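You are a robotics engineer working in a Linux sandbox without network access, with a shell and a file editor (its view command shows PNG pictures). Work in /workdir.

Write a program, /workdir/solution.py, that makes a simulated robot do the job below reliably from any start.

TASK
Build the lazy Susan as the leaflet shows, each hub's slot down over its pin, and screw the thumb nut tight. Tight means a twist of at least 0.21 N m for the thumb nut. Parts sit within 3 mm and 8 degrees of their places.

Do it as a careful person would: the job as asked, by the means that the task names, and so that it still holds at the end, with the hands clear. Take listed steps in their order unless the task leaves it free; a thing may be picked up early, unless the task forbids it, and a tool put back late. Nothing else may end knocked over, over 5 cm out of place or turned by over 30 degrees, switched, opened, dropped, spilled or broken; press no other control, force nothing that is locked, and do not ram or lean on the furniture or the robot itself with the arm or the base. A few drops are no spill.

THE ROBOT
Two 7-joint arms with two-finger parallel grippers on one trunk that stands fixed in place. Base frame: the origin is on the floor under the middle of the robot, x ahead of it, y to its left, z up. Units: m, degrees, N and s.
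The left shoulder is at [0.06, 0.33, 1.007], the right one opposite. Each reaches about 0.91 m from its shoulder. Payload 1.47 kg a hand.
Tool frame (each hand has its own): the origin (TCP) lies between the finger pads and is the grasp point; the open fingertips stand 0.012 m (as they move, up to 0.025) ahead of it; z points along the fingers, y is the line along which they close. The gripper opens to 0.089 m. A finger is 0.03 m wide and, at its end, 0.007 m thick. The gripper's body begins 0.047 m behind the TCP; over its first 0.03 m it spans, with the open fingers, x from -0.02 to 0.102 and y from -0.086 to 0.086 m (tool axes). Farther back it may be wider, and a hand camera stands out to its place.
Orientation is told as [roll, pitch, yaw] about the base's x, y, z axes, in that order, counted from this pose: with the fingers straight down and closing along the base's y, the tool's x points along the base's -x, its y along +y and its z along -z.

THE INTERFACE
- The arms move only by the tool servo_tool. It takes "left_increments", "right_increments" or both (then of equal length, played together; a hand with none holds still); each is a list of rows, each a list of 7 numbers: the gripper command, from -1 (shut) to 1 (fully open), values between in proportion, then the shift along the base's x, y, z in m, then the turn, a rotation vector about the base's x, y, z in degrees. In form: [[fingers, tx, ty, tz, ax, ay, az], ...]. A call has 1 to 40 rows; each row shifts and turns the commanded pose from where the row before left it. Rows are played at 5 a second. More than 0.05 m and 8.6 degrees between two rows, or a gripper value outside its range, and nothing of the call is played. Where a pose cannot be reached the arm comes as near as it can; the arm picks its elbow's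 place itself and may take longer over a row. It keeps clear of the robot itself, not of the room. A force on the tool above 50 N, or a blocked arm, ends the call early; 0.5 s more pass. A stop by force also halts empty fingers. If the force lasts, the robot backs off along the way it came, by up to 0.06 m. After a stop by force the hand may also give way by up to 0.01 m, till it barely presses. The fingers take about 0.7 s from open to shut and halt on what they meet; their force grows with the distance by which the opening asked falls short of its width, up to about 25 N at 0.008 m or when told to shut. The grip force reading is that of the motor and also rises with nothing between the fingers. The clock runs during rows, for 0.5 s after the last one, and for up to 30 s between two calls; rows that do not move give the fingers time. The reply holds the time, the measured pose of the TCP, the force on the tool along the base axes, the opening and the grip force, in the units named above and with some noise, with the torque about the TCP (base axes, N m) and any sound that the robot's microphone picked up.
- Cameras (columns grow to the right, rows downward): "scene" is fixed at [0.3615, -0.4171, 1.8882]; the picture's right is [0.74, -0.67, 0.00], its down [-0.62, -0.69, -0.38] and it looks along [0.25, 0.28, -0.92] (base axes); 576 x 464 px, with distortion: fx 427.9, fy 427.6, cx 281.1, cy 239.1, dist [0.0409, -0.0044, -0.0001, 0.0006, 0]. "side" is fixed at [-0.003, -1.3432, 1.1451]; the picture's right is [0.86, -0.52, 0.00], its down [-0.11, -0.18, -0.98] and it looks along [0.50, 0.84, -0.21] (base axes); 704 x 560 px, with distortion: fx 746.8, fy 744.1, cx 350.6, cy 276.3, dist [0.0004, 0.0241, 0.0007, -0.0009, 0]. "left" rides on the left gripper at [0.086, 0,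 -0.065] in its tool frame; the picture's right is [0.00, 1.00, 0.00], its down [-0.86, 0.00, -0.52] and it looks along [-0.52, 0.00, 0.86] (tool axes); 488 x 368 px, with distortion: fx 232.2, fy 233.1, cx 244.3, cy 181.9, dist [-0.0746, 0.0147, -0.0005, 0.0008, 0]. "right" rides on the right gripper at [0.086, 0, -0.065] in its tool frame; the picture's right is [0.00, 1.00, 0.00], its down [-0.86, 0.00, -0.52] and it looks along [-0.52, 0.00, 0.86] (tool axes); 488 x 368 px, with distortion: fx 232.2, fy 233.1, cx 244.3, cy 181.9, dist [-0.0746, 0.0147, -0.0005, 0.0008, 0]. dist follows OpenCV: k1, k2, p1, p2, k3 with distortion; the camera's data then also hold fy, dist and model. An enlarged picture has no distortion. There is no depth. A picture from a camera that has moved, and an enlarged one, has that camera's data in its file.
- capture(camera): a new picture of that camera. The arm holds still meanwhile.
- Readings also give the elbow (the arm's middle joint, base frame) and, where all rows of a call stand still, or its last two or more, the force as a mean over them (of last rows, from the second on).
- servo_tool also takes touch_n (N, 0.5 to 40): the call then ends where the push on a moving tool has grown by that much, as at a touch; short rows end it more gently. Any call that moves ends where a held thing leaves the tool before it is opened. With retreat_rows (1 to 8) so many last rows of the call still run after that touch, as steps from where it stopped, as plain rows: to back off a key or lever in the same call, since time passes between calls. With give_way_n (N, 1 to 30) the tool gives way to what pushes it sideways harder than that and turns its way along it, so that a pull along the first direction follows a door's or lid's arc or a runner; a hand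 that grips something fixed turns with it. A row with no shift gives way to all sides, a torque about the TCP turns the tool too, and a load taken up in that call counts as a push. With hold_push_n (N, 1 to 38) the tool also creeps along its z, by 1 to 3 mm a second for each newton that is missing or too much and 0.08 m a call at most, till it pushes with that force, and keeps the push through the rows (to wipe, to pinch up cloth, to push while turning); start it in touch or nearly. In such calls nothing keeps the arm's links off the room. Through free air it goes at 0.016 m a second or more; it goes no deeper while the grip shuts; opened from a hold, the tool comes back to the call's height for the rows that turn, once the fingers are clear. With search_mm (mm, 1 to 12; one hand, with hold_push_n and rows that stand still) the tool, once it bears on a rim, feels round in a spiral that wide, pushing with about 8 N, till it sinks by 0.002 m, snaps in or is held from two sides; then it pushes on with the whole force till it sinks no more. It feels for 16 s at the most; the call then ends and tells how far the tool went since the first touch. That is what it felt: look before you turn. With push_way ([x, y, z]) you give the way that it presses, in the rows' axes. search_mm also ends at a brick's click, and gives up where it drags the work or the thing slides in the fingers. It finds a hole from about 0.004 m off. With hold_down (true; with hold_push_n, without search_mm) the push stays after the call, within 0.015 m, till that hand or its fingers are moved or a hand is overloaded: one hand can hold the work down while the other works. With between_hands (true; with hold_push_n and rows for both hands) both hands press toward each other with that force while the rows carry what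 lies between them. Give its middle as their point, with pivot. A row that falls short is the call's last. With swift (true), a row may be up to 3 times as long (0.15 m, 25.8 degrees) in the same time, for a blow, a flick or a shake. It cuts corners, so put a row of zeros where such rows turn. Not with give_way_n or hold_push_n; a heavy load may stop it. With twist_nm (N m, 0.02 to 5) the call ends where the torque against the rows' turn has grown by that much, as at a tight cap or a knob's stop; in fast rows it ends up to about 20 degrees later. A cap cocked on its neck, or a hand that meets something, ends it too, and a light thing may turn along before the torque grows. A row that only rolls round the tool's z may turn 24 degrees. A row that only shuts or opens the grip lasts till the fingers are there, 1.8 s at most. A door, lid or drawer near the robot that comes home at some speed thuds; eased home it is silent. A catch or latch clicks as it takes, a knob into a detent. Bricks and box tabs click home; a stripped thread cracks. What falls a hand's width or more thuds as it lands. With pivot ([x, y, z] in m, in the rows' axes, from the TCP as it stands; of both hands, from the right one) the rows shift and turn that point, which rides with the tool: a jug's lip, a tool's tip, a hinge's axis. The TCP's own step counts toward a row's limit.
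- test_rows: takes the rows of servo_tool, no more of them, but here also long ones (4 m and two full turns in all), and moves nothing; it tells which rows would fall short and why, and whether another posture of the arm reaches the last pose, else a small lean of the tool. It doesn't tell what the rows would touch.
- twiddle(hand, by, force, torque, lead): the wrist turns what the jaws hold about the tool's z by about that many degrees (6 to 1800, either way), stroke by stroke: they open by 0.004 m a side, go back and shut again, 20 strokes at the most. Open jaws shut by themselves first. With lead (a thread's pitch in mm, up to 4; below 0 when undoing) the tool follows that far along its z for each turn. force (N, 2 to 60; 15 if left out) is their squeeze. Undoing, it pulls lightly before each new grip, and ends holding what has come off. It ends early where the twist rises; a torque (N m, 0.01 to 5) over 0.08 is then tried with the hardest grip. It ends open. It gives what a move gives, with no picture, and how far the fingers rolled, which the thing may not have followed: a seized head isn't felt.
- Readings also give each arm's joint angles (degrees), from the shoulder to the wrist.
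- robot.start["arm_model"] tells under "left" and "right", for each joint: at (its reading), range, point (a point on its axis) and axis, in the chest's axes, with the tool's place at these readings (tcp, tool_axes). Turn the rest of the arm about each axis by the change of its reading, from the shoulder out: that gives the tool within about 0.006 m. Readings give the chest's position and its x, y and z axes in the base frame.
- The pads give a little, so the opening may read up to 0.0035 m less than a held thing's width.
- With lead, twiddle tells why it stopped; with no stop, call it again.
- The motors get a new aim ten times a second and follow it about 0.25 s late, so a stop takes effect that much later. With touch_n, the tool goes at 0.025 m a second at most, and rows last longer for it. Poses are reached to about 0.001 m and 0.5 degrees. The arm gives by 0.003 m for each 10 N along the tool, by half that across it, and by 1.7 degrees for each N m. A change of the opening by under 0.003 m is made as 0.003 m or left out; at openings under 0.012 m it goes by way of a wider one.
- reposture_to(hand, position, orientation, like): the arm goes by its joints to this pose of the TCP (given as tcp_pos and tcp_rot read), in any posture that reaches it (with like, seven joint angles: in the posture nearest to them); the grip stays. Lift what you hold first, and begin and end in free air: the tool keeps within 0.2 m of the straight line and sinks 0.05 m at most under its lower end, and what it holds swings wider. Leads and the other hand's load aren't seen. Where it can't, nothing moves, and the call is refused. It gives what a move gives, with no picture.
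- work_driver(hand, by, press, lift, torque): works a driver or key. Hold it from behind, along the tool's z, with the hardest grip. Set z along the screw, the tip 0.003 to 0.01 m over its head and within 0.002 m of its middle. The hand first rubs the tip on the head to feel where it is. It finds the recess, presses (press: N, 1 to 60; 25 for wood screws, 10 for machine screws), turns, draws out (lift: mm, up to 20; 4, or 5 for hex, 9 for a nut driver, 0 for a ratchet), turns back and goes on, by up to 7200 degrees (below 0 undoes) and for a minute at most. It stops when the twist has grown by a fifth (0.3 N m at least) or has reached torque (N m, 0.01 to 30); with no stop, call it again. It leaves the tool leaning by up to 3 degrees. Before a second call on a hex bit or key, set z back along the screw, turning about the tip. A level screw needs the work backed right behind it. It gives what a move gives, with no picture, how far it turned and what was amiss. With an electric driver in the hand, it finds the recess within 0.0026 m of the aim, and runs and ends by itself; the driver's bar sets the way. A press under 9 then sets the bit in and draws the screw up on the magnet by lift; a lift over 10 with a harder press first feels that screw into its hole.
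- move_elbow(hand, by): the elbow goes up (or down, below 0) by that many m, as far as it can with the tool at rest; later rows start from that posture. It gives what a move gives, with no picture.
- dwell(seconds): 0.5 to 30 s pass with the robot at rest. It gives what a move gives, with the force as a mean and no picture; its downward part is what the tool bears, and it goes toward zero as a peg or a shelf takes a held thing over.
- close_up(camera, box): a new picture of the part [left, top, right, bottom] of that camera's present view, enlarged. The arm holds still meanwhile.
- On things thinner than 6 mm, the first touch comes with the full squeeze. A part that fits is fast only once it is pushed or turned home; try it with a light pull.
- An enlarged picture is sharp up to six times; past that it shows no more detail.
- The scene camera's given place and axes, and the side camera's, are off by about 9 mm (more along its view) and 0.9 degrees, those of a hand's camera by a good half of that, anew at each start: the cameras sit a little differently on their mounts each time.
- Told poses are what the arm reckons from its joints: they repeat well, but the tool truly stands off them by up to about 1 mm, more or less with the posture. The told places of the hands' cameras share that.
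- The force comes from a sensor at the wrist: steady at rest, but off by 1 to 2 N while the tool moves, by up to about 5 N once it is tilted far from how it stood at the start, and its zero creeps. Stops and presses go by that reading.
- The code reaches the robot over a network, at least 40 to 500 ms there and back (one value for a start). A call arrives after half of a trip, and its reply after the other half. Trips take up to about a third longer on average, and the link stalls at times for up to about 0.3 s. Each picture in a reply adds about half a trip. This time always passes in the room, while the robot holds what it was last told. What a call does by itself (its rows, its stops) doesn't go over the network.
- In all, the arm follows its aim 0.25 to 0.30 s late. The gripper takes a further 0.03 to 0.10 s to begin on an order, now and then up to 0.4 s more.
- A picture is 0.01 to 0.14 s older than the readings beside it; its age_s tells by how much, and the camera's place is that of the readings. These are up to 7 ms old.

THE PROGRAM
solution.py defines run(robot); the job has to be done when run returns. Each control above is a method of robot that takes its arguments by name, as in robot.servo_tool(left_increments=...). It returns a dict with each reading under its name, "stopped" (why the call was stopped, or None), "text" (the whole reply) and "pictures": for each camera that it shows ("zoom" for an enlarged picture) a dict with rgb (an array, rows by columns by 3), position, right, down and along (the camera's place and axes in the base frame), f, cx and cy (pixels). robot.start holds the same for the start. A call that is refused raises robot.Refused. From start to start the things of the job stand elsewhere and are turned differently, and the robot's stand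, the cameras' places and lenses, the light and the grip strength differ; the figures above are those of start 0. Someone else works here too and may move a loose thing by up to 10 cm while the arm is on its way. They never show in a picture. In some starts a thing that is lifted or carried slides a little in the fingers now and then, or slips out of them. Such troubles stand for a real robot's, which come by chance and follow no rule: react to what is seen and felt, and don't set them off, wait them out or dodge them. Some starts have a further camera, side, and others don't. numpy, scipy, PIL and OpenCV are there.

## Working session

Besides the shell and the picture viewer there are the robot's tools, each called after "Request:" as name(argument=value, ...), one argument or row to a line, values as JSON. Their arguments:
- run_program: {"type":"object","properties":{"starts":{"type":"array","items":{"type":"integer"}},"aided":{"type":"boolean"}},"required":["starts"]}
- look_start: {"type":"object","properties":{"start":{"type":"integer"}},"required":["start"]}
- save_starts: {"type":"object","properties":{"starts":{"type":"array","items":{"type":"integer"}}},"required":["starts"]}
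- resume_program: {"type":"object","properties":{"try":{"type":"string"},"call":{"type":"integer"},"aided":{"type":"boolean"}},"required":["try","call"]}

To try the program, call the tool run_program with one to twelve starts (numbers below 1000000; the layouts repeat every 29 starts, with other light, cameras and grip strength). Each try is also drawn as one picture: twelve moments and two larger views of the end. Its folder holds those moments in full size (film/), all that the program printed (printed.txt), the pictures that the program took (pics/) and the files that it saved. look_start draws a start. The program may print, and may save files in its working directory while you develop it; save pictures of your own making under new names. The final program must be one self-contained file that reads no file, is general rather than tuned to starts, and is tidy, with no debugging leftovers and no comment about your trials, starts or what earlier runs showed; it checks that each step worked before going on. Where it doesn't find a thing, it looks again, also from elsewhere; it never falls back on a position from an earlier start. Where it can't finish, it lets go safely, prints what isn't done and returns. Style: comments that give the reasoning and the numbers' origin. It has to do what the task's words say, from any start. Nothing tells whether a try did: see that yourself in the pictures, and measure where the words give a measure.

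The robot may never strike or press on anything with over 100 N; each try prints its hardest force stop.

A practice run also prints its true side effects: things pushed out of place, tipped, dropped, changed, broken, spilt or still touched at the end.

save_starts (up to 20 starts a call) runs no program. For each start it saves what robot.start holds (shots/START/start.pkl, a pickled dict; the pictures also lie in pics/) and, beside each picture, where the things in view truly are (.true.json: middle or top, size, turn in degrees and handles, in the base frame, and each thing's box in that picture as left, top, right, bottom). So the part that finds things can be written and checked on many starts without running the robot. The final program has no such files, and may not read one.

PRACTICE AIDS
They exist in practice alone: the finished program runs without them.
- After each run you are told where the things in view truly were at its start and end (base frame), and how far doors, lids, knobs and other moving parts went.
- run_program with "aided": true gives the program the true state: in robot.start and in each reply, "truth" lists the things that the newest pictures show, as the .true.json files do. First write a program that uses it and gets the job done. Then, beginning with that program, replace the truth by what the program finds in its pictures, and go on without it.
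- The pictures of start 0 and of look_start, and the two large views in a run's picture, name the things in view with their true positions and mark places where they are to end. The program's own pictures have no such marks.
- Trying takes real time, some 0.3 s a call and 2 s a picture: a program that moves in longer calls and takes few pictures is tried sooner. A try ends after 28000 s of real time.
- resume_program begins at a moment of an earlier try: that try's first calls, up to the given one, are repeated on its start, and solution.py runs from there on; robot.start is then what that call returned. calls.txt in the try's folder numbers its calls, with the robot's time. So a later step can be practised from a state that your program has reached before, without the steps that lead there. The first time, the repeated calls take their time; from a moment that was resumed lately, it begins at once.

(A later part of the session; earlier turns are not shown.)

```bash
cd /workdir; cat dev/lg.sh dev/c.sh; ls runs/040_start25; dev/lg.sh 040_start25 55 85 200
```

```text
#!/bin/bash
# lg.sh run from-regex to-regex
sed -n "/$2/,/$3/p" /workdir/runs/$1/log.txt | sed -E 's/serv //; s/\["?(left|right) joints allow[^]]*\]"?\]?//; s/  +/ /g; s/\[ /[/g; s/, /,/g' | cut -c1-${4:-170}
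#!/bin/bash
# c.sh run regex before after [width] : context round the first match, joints dropped
grep -m${6:-1} -B$3 -A$4 -E "$2" /workdir/runs/$1/log.txt | sed -E 's/serv //; s/\["?(left|right) joints allow[^]]*\]"?\]?//; s/  +/ /g; s/\[ /[/g; s/, /,/g; s/\[-?[0-9]+ -?[0-9]+ -?[0-9]+ [0-9]+ -?[0-9]+ -?[0-9]+ -?[0-9]+\]//; s/stopped in row/stop/; s/the force on the tool changed by as much as/F/' | cut -c1-${5:-150}
calls.txt
film
film.png
log.txt
pics
printed.txt
rec.pkl
solution.py
 ~ map 8 hub(0.599,-0.314;0.98) ring(0.555,-0.404;0.95) collar(0.641,-0.396;0.90) pin(0.637,-0.236;0.84) nut(0.552,-0.550;0.71) shelf(0.830,-0.417;0.80)
9 t28 r 8 [0.5189 -0.2603 0.8904] az10 F [-0.5,-0.7,0.3] M 0.09 o 0.0 [0 7 8 164 -2 -47 -1] 
 ~ map 10 hub(0.599,-0.322;0.98) ring(0.555,-0.412;0.96) pin(0.636,-0.247;0.89) collar(0.640,-0.403;0.88) pole(0.560,-0.078;0.75) shelf(0.848,-0.417;0.92)
== check the right camera
11 t35 l 7 [0.5497 0.3205 0.8897] az0 F [0.1,-0.2,0.0] M -0.02 o 0.0 [0 14 3 159 3 -54 -2] 
12 t38 r 8 [0.6649 -0.1132 0.8225] az19 F [-0.8,-0.6,0.4] M 0.05 o 0.0503 [12 41 10 125 5 -46 -9] 
14 t41 r 4 [0.6738 -0.1365 0.8923] az6 F [-0.6,-0.6,0.4] M 0.08 o 0.0887 [24 31 4 124 32 -39 -17] 
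16 t44 r 6 [0.6252 -0.1082 0.8328] az31 F [-0.8,-0.2,0.2] M -0.01 o 0.0197 [2 38 13 132 -16 -47 -6] 
 ~ calibrate_on_base (V13 V15 V17) -> ([-0.0047 0.0023 0.007 -0.0052 -0.0005 -0.0023 -0.0011] [0.7288 -0.0983 0.7813] -1.074 0.926)
== check the left camera
18 t49 r 11 [0.5489 -0.4407 0.8901] az0 F [-0.6,-0.8,0.2] M 0.11 o 0.0197 [-25 16 -2 154 -30 -52 6] 
19 t53 l 13 [0.6706 -0.0609 0.8215] az-33 F [0.0,-0.2,-0.4] M -0.03 o 0.0503 [25 50 12 105 7 -35 -14] 
21 t56 l 5 [0.7168 -0.0271 0.8916] az-47 F [-0.1,-0.3,-0.1] M -0.02 o 0.0887 [-7 51 36 99 -29 -16 -10] 
23 t59 l 6 [0.6211 -0.0997 0.8307] az-21 F [-0.3,-0.3,-0.2] M -0.01 o 0.0197 [51 49 -3 103 42 -36 -18] 
 ~ calibrate_on_base (V20 V22 V24) -> ([-0.0002 0.0023 0.0078 -0.0059 -0.0075 -0.0021 0.0009] [0.7287 -0.0992 0.7825] -1.130 0.935)
== stand the pole in the base
25 t65 l 13 [0.5503 0.3201 0.89 ] az0 F [0.2,-0.2,-0.4] M -0.02 o 0.0197 [12 14 -10 159 1 -54 3] 
26 t68 r 8 [0.5871 -0.2392 0.8807] az27 F [-0.8,-0.4,0.1] M 0.01 o 0.0 [-14 23 9 146 -36 -48 5] 
27 t70 r 7 [0.4845 -0.117 0.8342] az27 F [-0.7,-0.5,0.5] M 0.03 o 0.0 [11 29 17 158 3 -66 -9] 
 ~ map 28 hub(0.572,0.108;0.98) ring(0.582,0.179;0.93) pin(0.637,-0.250;0.89) pole(0.563,-0.120;0.79) shelf(0.746,0.204;0.58)
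29 zoom r pole[0.563,-0.125,0.759]y1t90 pin[0.638,-0.251,0.757]y-92t90
 ~ locate_lying_pole V29 -> ([0.5626 -0.1259 0.759 ] 91.277 [0.8999 0.3654 0.2655])
 ~ locate_lying_pole V29 -> ([0.5627 -0.1268 0.759 ] 271.402 [0.8989 0.6189 0.6825])
30 t77 r 4 [0.4844 -0.1171 0.9147] az27 F [-0.7,-0.2,0.3] M -0.01 o 0.034 [8 6 19 163 2 -49 -3] 
31 t81 repo r 0 [0.5625 -0.1266 0.9094] az-179 F [0.2,0.6,-0.1] M 0.03 o 0.034 [20 35 -1 76 7 90 106] 
32 t82 r 5 [0.5878 -0.126 0.8214] az-178 F [0.5,0.6,-0.3] M 0.03 o 0.034 [19 46 -1 73 7 83 105] 
 ~ locate_lying_pole V33 -> ([0.5634 -0.1271 0.759 ] 271.991 [0.7633 0.6962 0.0707])
34 t85 r 3 [0.5814 -0.1259 0.8042] az-178 F [0.2,0.2,0.0] M 0.02 o 0.034 [18 46 1 76 5 80 105] 
36 t89 r 3 [0.5702 -0.1268 0.7755] az-178 F [0.8,0.4,-0.3] M 0.0 o 0.0187 [18 46 1 81 6 74 105] 
37 t91 r 5 [0.5707 -0.1274 0.8057] az-178 F [0.5,0.3,-1.4] M 0.02 o 0.0187 [18 43 1 80 6 78 105] 
38 t93 r 7 [0.5696 -0.1272 0.9751] az-178 F [0.6,0.4,-1.6] M 0.03 o 0.0187 [18 36 1 63 6 102 107] 
39 t97 r 13 [0.5698 -0.1268 0.975 ] az-94 F [0.7,-0.5,-1.7] M -0.04 o 0.0187 [22 25 10 82 -22 86 40] 
40 t100 r 13 [0.5694 -0.1271 0.9753] az-10 F [-0.3,-0.6,-1.4] M 0.04 o 0.0187 [10 3 16 118 -20 42 -41] 
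41 t104 r 14 [0.6628 -0.1155 0.9825] az67 F [-0.6,1.0,-0.8] M -0.12 o 0.0187 [-16 28 19 112 104 68 -143] 
42 t106 r 4 [0.7213 -0.1154 1.0101] az67 F [-1.0,0.9,-1.0] M -0.16 o 0.0187 [-13 34 18 97 100 65 -134] 
43 t107 r 4 [0.7216 -0.1152 0.935 ] az67 F [-0.9,1.5,-0.6] M -0.14 o 0.0187 [-13 43 18 96 100 66 -142] 
44 t111 l 13 [0.6108 -0.0799 0.8016] az-28 F [-0.2,-0.1,-0.2] M -0.04 o 0.0887 [40 52 3 111 19 -48 -8] 
45 zoom l base[0.729,-0.099,0.761]y-91t0 pole[0.729,-0.1,0.933]y97t0
46 t114 l 6 [0.6898 0.0257 0.81 ] az-42 F [0.1,-0.4,0.0] M -0.03 o 0.0887 [8 54 9 105 -34 -42 6] 
47 zoom l pin[0.734,0.068,0.757]y-104t90 base[0.729,-0.099,0.761]y-91t0
 ~ locate_tang (V45 V47) -> ([0.7292 -0.1005 0.8237] R[-0.2 -0. 7.5] [0.7291 -0.0993 0.7823] -1.125 0.809)
48 t118 r 4 [0.7193 -0.1138 0.921 ] az58 F [-0.9,1.2,-0.8] M -0.18 o 0.0187 [-13 40 19 103 112 61 -150] 
49 t120 r 3 [0.7198 -0.1126 0.922 ] az59 F [-0.7,0.8,-1.0] M -0.13 o 0.0187 [-13 40 19 102 112 61 -150] 
50 t122 r 18 [0.7198 -0.1132 0.9154] az59 F [-0.9,0.7,-1.0] M -0.16 o 0.0187 [-12 41 19 102 112 61 -151] touch ['stopped in row 6 (right hand): the force on the tool changed by as much as was asked; t
51 t123 r 3 [0.7193 -0.1122 0.9274] az59 F [-1.1,1.0,-0.8] M -0.19 o 0.0187 [-12 39 20 103 112 60 -150] 
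52 zoom l pin[0.734,0.068,0.757]y-104t90 base[0.729,-0.099,0.761]y-91t0
53 t126 l 6 [0.6115 -0.0792 0.8002] az-28 F [0.1,-0.2,-0.4] M -0.04 o 0.0887 [40 52 3 110 18 -48 -9] 
54 zoom l base[0.729,-0.099,0.761]y-91t0 pole[0.729,-0.098,0.926]y88t0
 ~ locate_tang (V52 V54) -> ([0.7289 -0.0979 0.8158] R[-0.4 0.1 -1.3] [0.7288 -0.099 0.7823] -1.156 0.783)
55 t130 r 3 [0.7196 -0.1147 0.9218] az58 F [-1.0,0.8,-0.6] M -0.17 o 0.0187 [-13 40 19 102 112 62 -150] 
56 t134 r 18 [0.7196 -0.1146 0.8939] az59 F [-2.5,0.3,3.4] M -0.17 o 0.0187 [-12 44 19 101 112 62 -153] touch 
57 t137 r 3 [0.7196 -0.1147 0.8939] az59 F [-1.2,1.0,0.6] M -0.2 o 0.049 [-12 44 19 101 112 62 -153] 
58 t138 r 4 [0.6931 -0.1568 0.8913] az59 F [-1.1,0.7,0.3] M -0.18 o 0.049 [-17 40 17 108 109 67 -154] 
59 t140 r 2 [0.6931 -0.1568 0.8913] az59 F [-0.9,0.6,0.2] M -0.14 o 0.049 [-17 40 17 108 109 67 -154] 
60 t142 r 5 [0.6436 -0.2568 0.9211] az59 F [-0.9,0.5,0.6] M -0.13 o 0.049 [-27 31 12 118 100 77 -150] 
61 t146 repo r 0 [0.5801 -0.2992 0.9004] az8 F [-0.3,-0.4,0.5] M 0.07 o 0.049 [-4 15 2 153 -11 -48 2] 
== fit the lower pin
62 t148 r 6 [0.5499 -0.4395 0.8901] az-0 F [0.0,-1.0,0.4] M 0.13 o 0.049 [-20 17 -6 154 -30 -52 7] 
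63 t151 l 7 [0.6554 0.1022 0.8354] az-21 F [0.1,-0.2,-0.2] M -0.02 o 0.0197 [20 38 1 127 1 -45 -2] 
 ~ map 64 pin(0.732,0.068;0.83)
65 zoom l pin[0.734,0.068,0.757]y-104t90 hub[0.573,0.109,0.751]y-90t0
66 t161 l 8 [0.6915 0.1432 0.8347] az-61 F [-0.1,-0.2,-0.2] M -0.01 o 0.0197 [-12 60 12 75 -107 -47 56] 
67 zoom l pin[0.734,0.068,0.757]y-104t90 hub[0.573,0.109,0.751]y-90t0
 ~ locate_lying_pin (V65 V67) -> ([0.7336 0.0679 0.7578] R[11.5 89.5 -11.5] 0.904)
!! fit the lower pin: the fingers cannot get at the pin
68 t165 l 7 [0.5203 0.1398 0.8896] az-30 F [0.0,-0.1,0.0] M -0.04 o 0.0 [-5 12 20 157 -15 -44 -2] 
70 t168 l 6 [0.6677 0.1249 0.8345] az-41 F [0.2,-0.2,-0.1] M -0.04 o 0.0201 [-16 45 23 119 -44 -36 1] 
 ~ map 71 pin(0.732,0.069;0.84) pin(0.652,0.025;0.43)
72 zoom l pin[0.734,0.068,0.757]y-104t90 hub[0.573,0.109,0.751]y-90t0
73 t178 l 7 [0.6477 0.0703 0.8348] az-1 F [0.3,-0.1,0.0] M -0.04 o 0.0201 [36 43 4 114 51 -46 -22] 
74 zoom l pin[0.734,0.068,0.757]y-104t90 hub[0.573,0.109,0.751]y-90t0
 ~ locate_lying_pin (V72 V74) -> ([0.7338 0.0678 0.7567] R[11.4 89.5 -11.4] 0.938)
!! fit the lower pin: the fingers cannot get at the pin
75 t182 l 6 [0.5194 0.1398 0.8898] az-10 F [0.0,0.1,0.0] M -0.06 o 0.0 [27 13 10 154 33 -46 -11] 
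77 t185 l 6 [0.6477 0.0699 0.8353] az-2 F [0.3,0.0,-0.2] M -0.05 o 0.0201 [36 43 4 115 50 -45 -22] 
86 t204 l 8 [0.7172 0.0716 0.7792] az-15 F [0.1,0.0,0.0] M -0.05 o 0.0167 [24 55 3 105 17 -41 -10] touch 
87 t205 l 3 [0.7173 0.0721 0.7792] az-14 F [-0.1,0.0,0.6] M -0.04 o 0.0061 [24 55 3 105 18 -41 -10] 
88 t207 l 4 [0.7172 0.0721 0.7927] az-14 F [-0.1,0.0,-0.3] M -0.04 o 0.0061 [24 53 3 106 18 -40 -10] 
89 t210 l 9 [0.6625 -0.0811 0.8457] az-25 F [0.1,0.0,-0.1] M -0.06 o 0.0061 [22 59 26 99 22 -54 22] 
90 t212 l 3 [0.663 -0.0806 0.8158] az-25 F [-0.1,0.0,-0.2] M -0.05 o 0.0061 [23 63 26 97 20 -55 23] 
91 t215 r 10 [0.651 -0.1851 0.8155] az45 F [-1.1,-0.1,0.9] M -0.07 o 0.0887 [-13 47 7 115 -63 -48 15] 
104 t235 l 11 [0.6911 0.0363 0.8208] az-50 F [0.0,0.0,-0.2] M -0.04 o 0.0887 [-5 55 19 100 -58 -34 15] 
105 t238 r 8 [0.6384 -0.0972 0.8103] az-1 F [-0.2,-1.0,0.5] M 0.14 o 0.05 [35 45 3 118 47 -49 -16] 
106 zoom r pin[0.707,-0.1,0.801]y-90t94 base[0.729,-0.099,0.761]y-91t0
107 zoom l pin[0.707,-0.1,0.801]y-90t94 base[0.729,-0.099,0.761]y-91t0
 ~ locate_pin_in_hole (V106 V107) -> ([0.7293 -0.0986 0.8019] [0.7071 -0.099 0.8004] R[-2. 85. 2.2] 0.714)
116 t255 r 3 [0.6683 -0.0968 0.8087] az-1 F [0.1,-0.8,0.6] M 0.12 o 0.018 [35 48 1 112 48 -45 -18] 
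117 t257 r 3 [0.6399 -0.0972 0.8087] az-1 F [-0.4,-1.0,0.5] M 0.13 o 0.05 [36 46 2 118 47 -49 -16] 
118 zoom l pin[0.729,-0.098,0.802]y-91t90 base[0.729,-0.099,0.761]y-91t0
 ~ locate_pin_in_hole (V118) -> ([0.7294 -0.0991 0.8019] [0.7295 -0.0991 0.8016] R[0.6 89.8 -0.6] 0.939)
== fit the lower hub
119 t261 l 11 [0.5502 0.3202 0.8896] az-0 F [0.2,-0.2,0.0] M -0.02 o 0.0887 [3 14 0 159 2 -54 0] 
120 t264 r 9 [0.5136 -0.3233 0.8354] az1 F [-0.8,-1.1,0.7] M 0.15 o 0.0598 [6 28 -6 162 -1 -70 3] 
 ~ map 121 hub(0.599,-0.324;0.99) collar(0.639,-0.403;0.89) pin(0.636,-0.250;0.88) ring(0.557,-0.411;0.83) shelf(0.839,-0.417;0.93)
122 zoom r hub[0.6,-0.324,0.751]y-114t0 ring[0.557,-0.411,0.744]y-85t0
146 zoom l ring[0.584,0.179,0.744]y-87t0 collar[0.552,0.25,0.747]y-89t0
 ~ locate_lying V146 ring -> ([0.584 0.1783 0.74 ] 1.000)
147 t323 l 5 [0.5725 0.182 0.7921] az-16 F [-0.1,-0.3,-0.2] M -0.01 o 0.0568 [11 40 5 144 1 -64 -4] 
148 zoom l ring[0.584,0.179,0.744]y-87t0 hub[0.573,0.109,0.751]y-90t0
 ~ locate_lying V148 ring -> ([0.5839 0.1784 0.74 ] 0.900)
149 t325 l 3 [0.5725 0.1811 0.779 ] az-16 F [0.2,0.1,-0.1] M -0.07 o 0.0568 [11 43 5 143 1 -66 -4] 
150 t327 l 6 [0.5735 0.1818 0.7662] az-16 F [0.0,-0.1,-0.1] M -0.04 o 0.0568 [11 46 5 141 0 -67 -4] touch 
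151 t329 l 3 [0.5734 0.1818 0.7663] az-16 F [0.1,-0.1,0.3] M -0.04 o 0.0411 [11 46 5 141 0 -67 -4] 
152 t331 l 6 [0.573 0.1818 0.811 ] az-16 F [0.1,-0.1,-0.3] M -0.05 o 0.0411 [11 36 6 146 1 -62 -4] 
153 t335 l 12 [0.6608 -0.0538 1.0684] az-33 F [0.1,0.0,-0.3] M -0.06 o 0.0411 [36 18 -1 108 17 -7 -15] 
154 zoom l ring[0.671,-0.06,1.046]y-103t0 pole[0.729,-0.099,0.892]y89t0
 ~ locate_held V154 ring -> ([0.6705 -0.0599 1.0431] R[-0. -0.3 -16.2] 1.000)
155 zoom l ring[0.671,-0.06,1.046]y-103t0 pole[0.729,-0.099,0.892]y89t0
 ~ locate_pole_top V155 -> ([0.7297 -0.0993 1.0071] 0.947)
156 t338 l 4 [0.7197 -0.0931 1.0647] az-33 F [0.2,0.0,-0.4] M -0.08 o 0.0411 [38 32 -4 89 15 0 -12] 
157 t339 l 3 [0.7206 -0.0934 1.0582] az-33 F [0.2,-0.2,0.1] M -0.04 o 0.0411 [37 32 -4 89 15 -1 -13] 
158 t344 l 18 [0.7209 -0.0932 1.0116] az-33 F [-0.1,-0.1,-0.2] M -0.04 o 0.0411 [34 36 0 91 15 -7 -14] touch 
159 t352 l 37 [0.7209 -0.0935 0.845 ] az-33 F [-2.1,0.7,4.3] M -0.03 o 0.0411 [29 55 8 89 10 -25 -14] touch 
160 t354 l 3 [0.7206 -0.0933 0.845 ] az-33 F [0.1,-0.1,0.2] M -0.05 o 0.0571 [28 55 8 89 10 -25 -14] 
161 t356 l 3 [0.717 -0.0919 0.8587] az-32 F [0.2,-0.3,0.1] M -0.04 o 0.0571 [29 52 8 91 10 -24 -14] 
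168 t368 l 7 [0.6605 -0.055 1.0672] az-32 F [0.2,-0.2,-0.2] M -0.05 o 0.05 [36 18 -1 108 16 -7 -14] 
169 zoom l pole[0.729,-0.099,0.892]y89t0 ring[0.729,-0.099,0.822]y-103t0
 ~ locate_pole_top V169 -> ([0.7294 -0.0991 1.0071] 0.974)
170 t372 l 12 [0.6766 0.2461 0.8352] az-8 F [-0.1,-0.3,0.2] M -0.02 o 0.0598 [3 37 6 130 1 -47 -4] 
 ~ map 171 shelf(0.764,0.235;0.95)
172 zoom l shelf[0.764,0.237,0.755]y-90t0 collar[0.552,0.25,0.747]y-89t0
 ~ locate_lying V172 shelf -> ([0.7646 0.2371 0.74 ] 0.988)
173 t377 l 4 [0.7529 0.2387 0.8232] az-7 F [-0.2,-0.4,0.0] M 0.0 o 0.05 [4 47 5 112 2 -39 -5] 
174 zoom l shelf[0.764,0.237,0.755]y-90t0 collar[0.552,0.25,0.747]y-89t0
 ~ locate_lying V174 shelf -> ([0.7642 0.2373 0.74 ] 0.938)
175 t379 l 3 [0.7515 0.2382 0.8106] az-7 F [0.1,-0.2,0.4] M -0.03 o 0.05 [4 49 5 111 2 -40 -5] 
176 t382 l 11 [0.7516 0.2393 0.7754] az-7 F [0.1,-0.4,0.0] M -0.01 o 0.05 [4 54 5 108 2 -43 -5] touch 
177 t384 l 3 [0.7514 0.2396 0.7756] az-8 F [0.1,-0.2,0.3] M 0.03 o 0.0337 [4 54 5 108 2 -43 -5] 
178 t386 l 6 [0.7513 0.2393 0.8202] az-8 F [0.2,-0.5,-2.6] M 0.0 o 0.0333 [4 47 5 112 2 -39 -5] 
179 t390 l 8 [0.5504 0.3206 0.8897] az0 F [0.1,-0.4,-2.5] M 0.0 o 0.0333 [0 14 3 159 4 -53 -2] 
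180 t391 move l 0 [0.5505 0.3204 0.8896] az0 F [0.4,-0.1,-2.4] M -0.04 o 0.0333 [0 14 3 159 4 -53 -2] ['left hand out of reach,approached as far as the arm can: row 1']
181 t395 l 11 [0.6946 0.0978 1.092 ] az0 F [0.1,-0.3,-2.7] M -0.02 o 0.0326 [26 27 14 79 113 -40 -104] 
182 t398 l 7 [0.659 -0.0545 1.0928] az-33 F [0.3,-0.4,-2.6] M -0.03 o 0.0326 [11 32 42 73 125 -29 -140] 
183 t399 l 3 [0.6604 -0.0546 1.0779] az-33 F [0.3,-0.5,-2.1] M -0.03 o 0.0326 [13 31 39 76 123 -26 -136] 
184 zoom l shelf[0.671,-0.061,1.055]y-110t0 pole[0.729,-0.099,0.892]y89t0
 ~ locate_held V184 shelf -> ([0.6711 -0.0612 1.0416] R[0.4 0.4 -25.2] 0.936)
185 t402 l 4 [0.7135 -0.0881 1.0772] az-33 F [0.3,-0.3,-2.4] M -0.04 o 0.0326 [24 59 51 27 121 -44 -161] ['left hand out of reach,approached as far as the arm can: row 2 (row 2: the arm is stretched; 
210 t444 l 7 [0.5501 0.3195 0.8895] az-0 F [0.2,-0.3,0.0] M -0.03 o 0.0 [-28 17 34 159 10 -54 -11] 
211 t449 l 13 [0.6599 -0.0542 1.0654] az-33 F [0.1,-0.5,0.1] M -0.01 o 0.0496 [47 20 -9 104 51 -4 -46] 
212 zoom l pole[0.729,-0.099,0.892]y89t0 ring[0.729,-0.099,0.822]y-103t0
 ~ locate_pole_top V212 -> ([0.7296 -0.0993 1.0071] 0.961)
213 t453 l 11 [0.6806 0.2164 0.8349] az12 F [0.2,-0.4,0.1] M 0.0 o 0.0595 [16 43 12 116 50 -51 -25] 
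 ~ map 214 shelf(0.764,0.236;0.94)
215 zoom l shelf[0.765,0.239,0.755]y-84t0 collar[0.552,0.25,0.747]y-89t0
 ~ locate_lying V215 shelf -> ([0.7661 0.2387 0.74 ] 0.975)
216 t459 l 5 [0.7534 0.2399 0.824 ] az-7 F [0.3,-0.2,0.2] M -0.04 o 0.0503 [-3 48 15 111 9 -39 -17] 
217 zoom l shelf[0.765,0.239,0.755]y-84t0 collar[0.552,0.25,0.747]y-89t0
 ~ locate_lying V217 shelf -> ([0.7657 0.2386 0.74 ] 0.925)
218 t461 l 3 [0.7535 0.2407 0.811 ] az-8 F [0.3,-0.4,0.1] M -0.01 o 0.0503 [-4 50 15 111 7 -40 -16] 
219 t464 l 11 [0.7532 0.2404 0.776 ] az-8 F [0.1,-0.1,0.3] M -0.04 o 0.0503 [-3 55 15 108 6 -42 -16] touch 
220 t466 l 3 [0.7532 0.2402 0.7762] az-8 F [0.4,-0.4,0.2] M 0.0 o 0.0326 [-3 55 15 108 6 -42 -16] 
221 t468 l 6 [0.753 0.24 0.8205] az-8 F [0.0,-0.4,-2.6] M -0.01 o 0.0326 [-4 48 15 111 8 -39 -16] 
222 t472 l 8 [0.5506 0.3199 0.8901] az-0 F [0.0,-0.3,-2.5] M -0.01 o 0.0326 [-15 15 19 159 6 -53 -6] 
223 t473 move l 0 [0.5506 0.3198 0.89 ] az-0 F [0.3,-0.3,-2.6] M -0.01 o 0.0326 [-15 15 19 159 6 -53 -6] ['left hand out of reach,approached as far as the arm can: row 1']
224 t477 l 11 [0.694 0.098 1.0934] az0 F [0.2,-0.3,-2.5] M -0.02 o 0.0326 [17 28 26 80 105 -43 -100] 
< truncated lines 171-306 >
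...([0.6708 -0.0612 1.0429] R[0.5 -0.1 -25.6] 0.891)
412 t843 l 4 [0.7189 -0.0927 1.0747] az-33 F [0.2,-0.5,-2.8] M -0.02 o 0.0326 [51 33 -19 85 48 5 -37] 
417 t855 l 3 [0.719 -0.0921 0.9822] az-33 F [0.1,-0.4,0.0] M -0.02 o 0.0483 [32 40 10 87 52 -12 -53] 
418 t857 l 3 [0.7174 -0.0913 1.0121] az-33 F [0.0,-0.4,0.0] M -0.02 o 0.0483 [39 36 0 87 53 -6 -49] 
 ~ map 425 plate(0.567,0.360;0.98) collar(0.552,0.249;0.92)
426 zoom l collar[0.552,0.25,0.747]y-89t0 plate[0.568,0.361,0.746]y-107t0
 ~ locate_lying V426 collar -> ([0.552 0.2497 0.74 ] 0.912)
427 t873 l 5 [0.5402 0.2518 0.7994] az-9 F [0.2,-0.2,-0.1] M -0.04 o 0.0476 [-19 42 30 153 5 -71 -21] 
428 zoom l collar[0.552,0.25,0.747]y-89t0 plate[0.568,0.361,0.746]y-107t0
 ~ locate_lying V428 collar -> ([0.5521 0.2497 0.74 ] 0.762)
429 t875 l 3 [0.5394 0.2511 0.7871] az-10 F [0.3,-0.2,0.0] M -0.03 o 0.0476 [-18 46 28 151 4 -73 -22] 
430 t878 l 7 [0.54 0.2524 0.7678] az-10 F [0.3,-0.4,0.1] M -0.01 o 0.0476 [-18 50 27 149 2 -75 -22] touch 
431 t879 l 3 [0.54 0.2524 0.768 ] az-10 F [0.2,-0.4,-0.1] M -0.01 o 0.0313 [-18 50 27 149 2 -75 -22] 
432 t881 l 6 [0.5399 0.2525 0.8128] az-10 F [0.1,-0.5,-0.5] M -0.01 o 0.0313 [-20 39 30 154 5 -70 -20] 
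433 t886 l 12 [0.6106 -0.0227 1.0707] az-33 F [0.0,-0.4,-0.3] M -0.02 o 0.0313 [34 8 6 119 44 -10 -41] 
434 t888 l 4 [0.66 -0.0551 1.0691] az-33 F [0.0,-0.1,-0.3] M -0.05 o 0.0313 [44 19 -6 106 40 -5 -36] 
435 zoom l collar[0.67,-0.061,1.048]y-111t1 shelf[0.73,-0.099,0.956]y-108t1
 ~ locate_held V435 collar -> ([0.6701 -0.0613 1.0419] R[0.5 0.3 -23.2] 0.980)
436 zoom l collar[0.67,-0.061,1.048]y-111t1 shelf[0.73,-0.099,0.956]y-108t1
 ~ locate_pole_top V436 -> ([0.7296 -0.0991 1.0071] 0.934)
437 t890 l 4 [0.7188 -0.0927 1.0663] az-33 F [0.0,-0.2,-0.1] M -0.04 o 0.0313 [46 33 -13 86 40 2 -32] 
438 t892 l 3 [0.7201 -0.092 1.0613] az-33 F [0.2,-0.3,-0.1] M -0.04 o 0.0313 [45 33 -12 86 40 2 -33] 
439 t893 l 3 [0.7189 -0.0925 1.06 ] az-33 F [0.2,-0.3,-0.1] M -0.04 o 0.0313 [46 33 -12 87 40 1 -33] 
440 t898 l 18 [0.7192 -0.0927 1.0133] az-33 F [0.0,-0.3,-0.1] M -0.03 o 0.0313 [38 36 -1 88 42 -6 -38] touch 
441 t900 l 6 [0.7196 -0.0923 0.9994] az-33 F [-0.3,-0.6,4.6] M -0.04 o 0.0313 [35 37 4 89 41 -9 -40] touch 
442 t902 l 3 [0.7194 -0.0922 0.9996] az-33 F [0.2,-0.2,0.0] M -0.05 o 0.0473 [34 37 5 89 41 -9 -40] 
443 t903 l 3 [0.7172 -0.0908 1.0179] az-33 F [0.0,-0.2,-0.3] M -0.04 o 0.0473 [38 35 -1 89 41 -6 -38] 
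444 t905 l 2 [0.7172 -0.0908 1.0177] az-33 F [0.0,-0.2,-0.3] M -0.04 o 0.0473 [38 35 -1 89 41 -6 -38] 
445 t906 move l 0 [0.7172 -0.0908 1.0177] az-33 F [0.3,-0.1,-0.1] M -0.06 o 0.0473 [38 35 -1 89 41 -6 -38] ['left hand out of reach,approached as far as the arm can: row 1']
446 t907 l 3 [0.7178 -0.0915 1.0224] az-33 F [0.1,-0.3,0.0] M -0.03 o 0.0473 [38 35 -1 89 41 -6 -38] 
447 t909 l 3 [0.7178 -0.0915 1.0223] az-33 F [0.2,-0.2,-0.3] M -0.05 o 0.0245 [38 35 -1 89 41 -6 -38] 
448 t911 l 6 [0.7176 -0.0906 1.011 ] az-33 F [-0.2,-0.6,1.0] M -0.04 o 0.0245 [36 36 3 89 41 -8 -39] touch ['stopped in row 5 (left hand): the force on the tool changed by as much as was asked; the co
 ~ over collar 0.5
449 t913 l 4 [0.667 -0.0587 1.04 ] az-33 F [0.0,-0.5,0.0] M -0.01 o 0.0245 [30 23 11 105 42 -12 -41] 
== fit the pivot plate
450 t916 l 7 [0.7805 0.0943 1.0557] az4 F [0.4,-0.4,-0.3] M 0.0 o 0.0605 [70 51 -65 90 46 11 1] 
451 t920 l 14 [0.4829 0.3543 0.8349] az3 F [0.0,-0.4,-0.2] M -0.01 o 0.0605 [27 31 -31 167 -5 -74 17] 
 ~ map 452 plate(0.567,0.361;0.98)
453 zoom l plate[0.568,0.361,0.746]y-107t0 ring[0.729,-0.099,0.822]y-103t0
 ~ locate_lying V453 plate -> ([0.5685 0.3606 0.74 ] 1.000)
454 t924 l 5 [0.5587 0.3598 0.7957] az3 F [0.0,-0.5,0.1] M 0.01 o 0.0694 [23 43 -27 150 -5 -70 20] 
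455 zoom l plate[0.568,0.361,0.746]y-107t0 pin[0.73,-0.099,0.801]y-91t90
 ~ locate_lying V455 plate -> ([0.5686 0.3608 0.74 ] 1.000)
456 t926 l 3 [0.5579 0.3597 0.7824] az3 F [0.0,-0.4,-0.2] M 0.0 o 0.0694 [22 46 -26 149 -4 -71 21] 
457 t928 l 7 [0.559 0.3604 0.7657] az3 F [0.1,-0.5,0.0] M 0.0 o 0.0694 [22 50 -26 147 -4 -73 22] touch 
458 t930 l 3 [0.559 0.3604 0.7658] az3 F [0.2,-0.4,0.0] M 0.01 o 0.053 [22 50 -26 147 -4 -73 22] 
459 t933 l 6 [0.5589 0.3603 0.8102] az3 F [0.3,-0.4,-0.4] M 0.0 o 0.053 [24 39 -29 151 -6 -67 20] 
460 t935 l 3 [0.5585 0.3604 0.8407] az3 F [0.4,-0.1,-0.5] M -0.04 o 0.053 [25 31 -31 154 -8 -63 18] 
474 t962 l 4 [0.6615 -0.0555 1.0678] az-33 F [-0.2,-0.3,-0.4] M -0.02 o 0.0537 [32 18 0 108 -4 -7 4] 
475 zoom l plate[0.671,-0.061,1.048]y-128t0 collar[0.729,-0.099,0.978]y-112t0
 ~ locate_held V475 plate -> ([0.6702 -0.0619 1.0415] R[0. 0.2 -28.9] 0.911)
476 zoom l plate[0.671,-0.061,1.048]y-128t0 collar[0.729,-0.099,0.978]y-112t0
 ~ locate_pole_top V476 -> ([0.7295 -0.0993 1.0071] 0.921)
477 t965 l 4 [0.7205 -0.0936 1.066 ] az-33 F [0.2,-0.6,-0.5] M -0.02 o 0.0537 [31 32 1 89 -4 0 3] 
478 t966 l 3 [0.7211 -0.0933 1.0599] az-33 F [0.2,-0.2,-0.6] M -0.05 o 0.0537 [31 32 1 89 -4 -1 3] 
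479 t970 l 13 [0.7207 -0.0939 1.0335] az-33 F [0.0,-0.4,0.5] M -0.02 o 0.0537 [32 34 0 91 -4 -5 3] touch ['stopped in row 13 (left hand): the force on the tool changed by as much as was asked; the com
480 t971 l 3 [0.7208 -0.0939 1.0335] az-33 F [0.1,-0.4,-0.1] M -0.02 o 0.0697 [32 34 0 91 -4 -5 3] 
481 t973 l 3 [0.7176 -0.0915 1.0559] az-33 F [0.0,-0.5,-0.1] M -0.01 o 0.0697 [32 32 1 91 -4 -3 3] 
482 t975 l 3 [0.7176 -0.0915 1.0558] az-33 F [0.0,-0.2,-0.2] M -0.05 o 0.0245 [32 32 1 91 -4 -3 3] 
483 t976 l 6 [0.7169 -0.0915 1.0448] az-33 F [-0.1,-0.3,1.0] M -0.04 o 0.0245 [32 32 0 92 -4 -4 3] touch ['stopped in row 5 (left hand): the force on the tool changed by as much as was asked; the comm
 ~ over plate 1.1
484 t978 l 4 [0.6665 -0.0592 1.0744] az-33 F [0.2,-0.4,-0.2] M -0.03 o 0.0245 [32 19 0 107 -4 -6 4] 
== screw the thumb nut tight
485 t982 l 13 [0.5494 0.3202 0.8897] az0 F [0.0,-0.3,0.2] M -0.01 o 0.0245 [30 16 -29 159 -3 -54 9] 
 ~ map 487 nut(0.554,-0.551;0.82)
488 zoom r nut[0.553,-0.552,0.747]y-125t0 ring[0.729,-0.099,0.822]y-103t0
 ~ locate_lying V488 nut -> ([0.5532 -0.5513 0.74 ] 0.762)
489 t989 r 5 [0.5414 -0.5465 0.8017] az-24 F [0.5,-0.9,0.0] M 0.09 o 0.0473 [-12 39 -13 146 -2 -64 9] 
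490 zoom r nut[0.553,-0.552,0.747]y-125t0 pin[0.73,-0.099,0.801]y-91t90
 ~ locate_lying V490 nut -> ([0.5535 -0.5513 0.74 ] 0.848)
491 t991 r 3 [0.5414 -0.5456 0.7888] az-25 F [0.4,-1.1,-0.1] M 0.12 o 0.0473 [-12 42 -13 145 -2 -66 9] 
492 t993 r 8 [0.5414 -0.5459 0.7688] az-25 F [0.6,-1.1,0.0] M 0.09 o 0.0473 [-12 46 -12 142 -1 -68 10] touch 
493 t995 r 3 [0.5414 -0.5459 0.7688] az-25 F [0.5,-1.2,-0.1] M 0.12 o 0.0313 [-12 46 -12 142 -1 -68 10] 
494 t997 r 6 [0.5416 -0.546 0.8133] az-25 F [0.2,-1.3,-0.2] M 0.14 o 0.0313 [-11 36 -14 147 -2 -62 8] 
495 t1001 r 6 [0.5496 -0.4403 0.8903] az-0 F [0.0,-0.9,-0.3] M 0.12 o 0.0313 [-14 17 -12 154 -31 -53 9] 
496 t1002 move r 0 [0.5496 -0.4403 0.8902] az-0 F [0.0,-0.8,-0.2] M 0.11 o 0.0313 [-14 17 -12 154 -31 -53 9] ['right hand out of reach,approached as far as the arm can: row 1']
497 t1006 r 11 [0.7813 -0.2919 1.0855] az19 F [-0.4,-0.5,-0.1] M 0.05 o 0.0313 [-2 37 -14 61 -123 -38 121] 
504 t1018 r 15 [0.72 -0.1075 1.0554] az44 F [-1.0,0.3,-0.5] M -0.1 o 0.0313 [-6 37 14 69 -130 -36 107] touch ['stopped in row 10 (right hand): the force on the tool changed by as much as was asked; th
505 t1022 r 9 [0.7166 -0.0968 1.0551] az-6 F [-0.7,-2.0,0.3] M 0.1 o 0.0313 [67 68 -100 71 -105 -46 175] 
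506 t1024 r 3 [0.7168 -0.0963 1.0552] az-6 F [0.0,-1.1,0.1] M 0.14 o 0.0473 [67 68 -100 71 -105 -46 176] 
507 t1025 r 4 [0.657 -0.0898 1.0854] az-6 F [0.0,-0.5,0.0] M 0.07 o 0.0473 [80 65 -106 84 -108 -47 172] 
510 t1033 r 4 [0.7255 -0.1075 1.0513] az65 F [-0.8,0.8,0.0] M -0.14 o 0.0445 [16 68 -51 50 -50 -84 79] 
511 t1035 r 3 [0.7255 -0.1075 1.0514] az65 F [-0.6,0.8,0.2] M -0.11 o 0.0313 [16 68 -51 50 -50 -84 79] 
512 t1040 r 16 [0.7205 -0.094 1.051 ] az-26 F [0.6,-2.3,-2.4] M 0.16 o 0.0313 [89 81 -90 103 18 14 64] 
513 t1042 r 3 [0.7209 -0.0938 1.0521] az-26 F [0.8,-1.4,0.0] M 0.14 o 0.0432 [89 81 -90 103 18 14 64] 
514 t1046 r 15 [0.725 -0.1079 1.0505] az64 F [-0.6,0.9,0.1] M -0.12 o 0.0432 [16 65 -47 54 -53 -83 77] 
515 t1048 r 3 [0.725 -0.108 1.0506] az64 F [-0.6,0.7,0.2] M -0.1 o 0.0313 [16 65 -47 54 -53 -83 77] 
516 t1052 r 16 [0.721 -0.0952 1.05 ] az-26 F [0.3,-1.9,-0.3] M 0.06 o 0.0313 [89 85 -91 102 28 15 58] 
538 t1118 r 15 [0.7255 -0.1071 1.0488] az64 F [-0.7,0.6,-0.3] M -0.12 o 0.0428 [59 72 -89 102 153 105 -97] 
539 t1120 r 3 [0.7254 -0.1071 1.0487] az64 F [-0.9,0.7,-0.1] M -0.13 o 0.0309 [59 72 -89 102 153 105 -97] 
540 t1124 r 16 [0.7204 -0.0944 1.0486] az-26 F [0.4,-2.1,-0.1] M 0.14 o 0.0309 [60 67 -49 51 135 -48 -80] 
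541 t1126 r 3 [0.7204 -0.0944 1.0486] az-26 F [0.6,-1.2,-0.2] M 0.11 o 0.0428 [60 67 -49 51 135 -48 -80] 
542 t1130 r 15 [0.7254 -0.1077 1.0495] az64 F [-0.9,1.2,0.1] M -0.18 o 0.0428 [59 72 -89 102 152 105 -97] 
543 t1132 r 3 [0.7253 -0.1076 1.0495] az64 F [-1.3,1.2,0.1] M -0.19 o 0.0309 [59 72 -89 102 152 105 -97] 
544 t1136 r 16 [0.7206 -0.0946 1.0491] az-26 F [0.2,-1.7,-0.1] M 0.11 o 0.0309 [61 67 -52 52 137 -47 -80] 
545 t1137 r 3 [0.7206 -0.0946 1.0492] az-26 F [0.7,-1.3,-0.2] M 0.13 o 0.0428 [61 67 -52 52 137 -47 -80] 
546 t1141 r 15 [0.7254 -0.1078 1.0481] az64 F [-1.1,0.8,0.4] M -0.18 o 0.0428 [60 70 -88 102 151 104 -98] 
547 t1143 r 3 [0.7253 -0.1077 1.0482] az64 F [-1.3,0.7,0.1] M -0.18 o 0.0309 [60 70 -88 102 151 104 -98] 
548 t1147 r 16 [0.721 -0.0949 1.0479] az-26 F [-0.2,-1.2,-0.4] M 0.13 o 0.0309 [62 68 -53 52 139 -47 -82] 
549 t1148 r 3 [0.721 -0.0949 1.0478] az-26 F [0.4,-0.8,-0.4] M 0.08 o 0.0428 [62 68 -53 52 139 -47 -82] 
550 t1152 r 15 [0.7251 -0.1069 1.0489] az64 F [-0.7,0.8,0.4] M -0.13 o 0.0428 [60 72 -89 103 152 105 -97] 
551 t1154 r 3 [0.725 -0.1067 1.049 ] az64 F [-0.6,0.7,0.3] M -0.11 o 0.0309 [60 72 -89 102 152 105 -97] 
552 t1158 r 16 [0.7204 -0.094 1.049 ] az-26 F [0.5,-1.1,0.4] M 0.11 o 0.0309 [61 67 -51 52 136 -48 -80] 
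553 t1160 r 3 [0.7204 -0.094 1.0489] az-26 F [0.4,-1.0,0.2] M 0.11 o 0.0428 [61 67 -51 52 136 -48 -80] 
554 t1164 r 15 [0.7256 -0.1076 1.0484] az64 F [-1.0,0.2,0.2] M -0.13 o 0.0428 [60 71 -89 103 152 105 -97] 
555 t1165 r 3 [0.7255 -0.1076 1.0483] az64 F [-1.2,0.0,0.3] M -0.1 o 0.0309 [60 71 -89 103 152 105 -97] 
556 t1170 r 16 [0.7208 -0.0945 1.0482] az-26 F [0.5,-1.8,0.0] M 0.12 o 0.0309 [62 67 -52 52 138 -47 -81] 
557 t1171 r 3 [0.7209 -0.0944 1.0481] az-26 F [0.5,-1.1,-0.4] M 0.11 o 0.0428 [60 67 -51 51 138 -48 -82] 
558 t1175 r 15 [0.725 -0.108 1.0476] az64 F [-0.9,1.3,0.1] M -0.18 o 0.0428 [59 72 -89 102 153 105 -98] 
559 t1177 r 3 [0.725 -0.108 1.0476] az64 F [-1.0,1.2,0.1] M -0.16 o 0.0309 [59 72 -89 102 153 105 -98] 
560 t1181 r 16 [0.7205 -0.0949 1.0474] az-26 F [-0.2,-1.5,-0.4] M 0.17 o 0.0309 [62 67 -52 53 137 -47 -80] 
561 t1183 r 3 [0.7205 -0.0949 1.0473] az-26 F [0.5,-0.9,-0.3] M 0.09 o 0.0428 [62 67 -52 53 137 -47 -80] 
562 t1186 r 15 [0.7255 -0.1075 1.048 ] az64 F [-1.1,0.7,0.5] M -0.17 o 0.0428 [60 71 -89 102 152 105 -98] 
563 t1188 r 3 [0.7254 -0.1075 1.048 ] az64 F [-1.2,0.6,0.7] M -0.14 o 0.0309 [60 71 -89 102 152 105 -98] 
564 t1192 r 16 [0.7208 -0.0944 1.0475] az-26 F [0.4,-1.9,0.1] M 0.09 o 0.0309 [62 68 -53 52 139 -47 -82] 
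565 t1194 r 3 [0.7208 -0.0944 1.0475] az-26 F [0.7,-1.1,0.2] M 0.11 o 0.0428 [62 68 -53 52 139 -47 -81] 
566 t1198 r 15 [0.7254 -0.1076 1.0476] az64 F [-1.2,0.7,0.1] M -0.18 o 0.0428 [60 70 -88 102 150 104 -99] 
567 t1200 r 3 [0.7253 -0.1076 1.0475] az64 F [-1.4,0.5,0.1] M -0.15 o 0.0309 [59 70 -88 102 150 104 -99] 
568 t1204 r 16 [0.7207 -0.0945 1.0473] az-26 F [0.1,-1.6,0.1] M 0.13 o 0.0309 [62 68 -54 51 141 -47 -82] 
569 t1205 r 3 [0.7207 -0.0944 1.0472] az-26 F [0.5,-1.1,-0.3] M 0.12 o 0.0428 [62 68 -54 52 141 -47 -82] 
570 t1209 r 15 [0.7256 -0.1078 1.0465] az64 F [-0.8,0.8,0.4] M -0.14 o 0.0428 [59 71 -88 102 152 105 -98] 
571 t1211 r 3 [0.7255 -0.1077 1.0465] az64 F [-1.2,0.6,0.2] M -0.13 o 0.0309 [59 71 -88 102 152 105 -98] 
572 t1215 r 16 [0.721 -0.0945 1.0462] az-26 F [-0.3,-1.4,-0.3] M 0.13 o 0.0309 [61 67 -52 52 137 -47 -81] 
573 t1217 r 3 [0.7211 -0.0943 1.0462] az-26 F [0.5,-1.3,0.0] M 0.14 o 0.0428 [60 68 -51 50 137 -48 -81] 
574 t1221 r 15 [0.725 -0.1077 1.0466] az64 F [-1.1,0.5,0.4] M -0.15 o 0.0428 [59 70 -88 102 152 105 -98] 
575 t1222 r 3 [0.725 -0.1077 1.0467] az64 F [-0.9,0.5,0.5] M -0.12 o 0.0309 [59 70 -88 102 152 105 -98] 
576 t1226 r 16 [0.7202 -0.0948 1.0463] az-26 F [0.4,-1.9,0.3] M 0.13 o 0.0309 [62 67 -52 53 138 -47 -81] 
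577 t1228 r 3 [0.7202 -0.0949 1.0463] az-26 F [0.7,-0.7,-0.2] M 0.05 o 0.0428 [62 67 -52 53 138 -47 -81] 
578 t1232 r 15 [0.7259 -0.1072 1.0467] az64 F [-0.6,0.9,0.1] M -0.12 o 0.0428 [59 70 -88 102 152 105 -98] 
579 t1234 r 3 [0.7259 -0.1072 1.0467] az64 F [-0.7,0.6,0.3] M -0.08 o 0.0309 [59 71 -88 102 152 105 -98] 
580 t1238 r 16 [0.721 -0.0943 1.0464] az-26 F [-0.2,-2.1,-0.2] M 0.17 o 0.0309 [60 68 -52 50 138 -48 -82] 
581 t1239 r 3 [0.721 -0.0943 1.0463] az-26 F [0.4,-1.3,-0.2] M 0.14 o 0.0428 [60 68 -52 50 138 -48 -82] 
582 t1243 r 15 [0.7251 -0.1072 1.0454] az64 F [-1.0,0.6,0.7] M -0.15 o 0.0428 [60 71 -88 103 152 105 -98] 
583 t1245 r 3 [0.7253 -0.1079 1.0455] az64 F [-1.3,0.7,0.3] M -0.18 o 0.0309 [59 71 -88 102 152 105 -99] 
584 t1249 r 16 [0.7205 -0.0945 1.0451] az-26 F [-0.3,-1.4,0.4] M 0.13 o 0.0309 [61 68 -52 51 139 -48 -81] 
585 t1251 r 3 [0.7205 -0.0944 1.0451] az-26 F [0.6,-0.9,-0.1] M 0.08 o 0.0428 [61 68 -52 51 139 -48 -81] 
586 t1255 r 15 [0.7255 -0.1072 1.0463] az64 F [-1.3,0.9,0.2] M -0.2 o 0.0428 [59 72 -89 103 153 105 -97] 
587 t1256 r 3 [0.7254 -0.1072 1.0463] az64 F [-1.2,0.5,0.3] M -0.14 o 0.0309 [59 72 -89 103 153 105 -97] 
588 t1261 r 16 [0.7209 -0.0941 1.0459] az-26 F [0.7,-1.1,-0.2] M 0.1 o 0.0309 [61 67 -51 52 137 -47 -80] 
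589 t1262 r 3 [0.7209 -0.0942 1.0459] az-26 F [0.5,-1.2,-0.3] M 0.14 o 0.0428 [61 67 -51 52 137 -47 -80] 
590 t1266 r 15 [0.7253 -0.1077 1.045 ] az64 F [-1.1,0.7,0.2] M -0.18 o 0.0428 [59 71 -88 102 152 105 -98] 
591 t1268 r 3 [0.7253 -0.1076 1.0451] az64 F [-1.4,0.7,0.5] M -0.18 o 0.0309 [59 71 -88 102 152 105 -98] 
592 t1272 r 16 [0.721 -0.0951 1.0452] az-26 F [0.0,-2.2,0.2] M 0.15 o 0.0309 [62 68 -53 52 139 -47 -82] 
593 t1274 r 3 [0.7208 -0.0945 1.045 ] az-26 F [0.6,-1.4,0.1] M 0.15 o 0.0428 [62 68 -53 52 139 -46 -81] 
594 t1277 r 15 [0.7251 -0.1074 1.0447] az64 F [-0.8,0.8,0.0] M -0.14 o 0.0428 [59 70 -88 102 151 105 -99] 
595 t1279 r 3 [0.7251 -0.1074 1.0448] az64 F [-1.0,0.7,0.2] M -0.14 o 0.0309 [59 70 -88 102 151 105 -99] 
596 t1283 r 16 [0.7209 -0.0952 1.0444] az-26 F [0.2,-1.6,0.3] M 0.18 o 0.0309 [62 68 -54 52 141 -46 -82] 
597 t1285 r 3 [0.721 -0.095 1.0446] az-26 F [0.3,-1.0,0.2] M 0.11 o 0.0428 [62 68 -54 52 141 -46 -82] 
626 t1348 r 12 [0.5505 -0.4396 0.8908] az-0 F [-0.6,-0.5,0.4] M 0.08 o 0.0428 [78 80 -90 153 146 72 -90] 
627 t1353 repo r 0 [0.5506 -0.4397 0.8908] az0 F [-0.4,-1.2,-0.1] M 0.16 o 0.0428 [-20 17 -7 154 -30 -53 7] 
```

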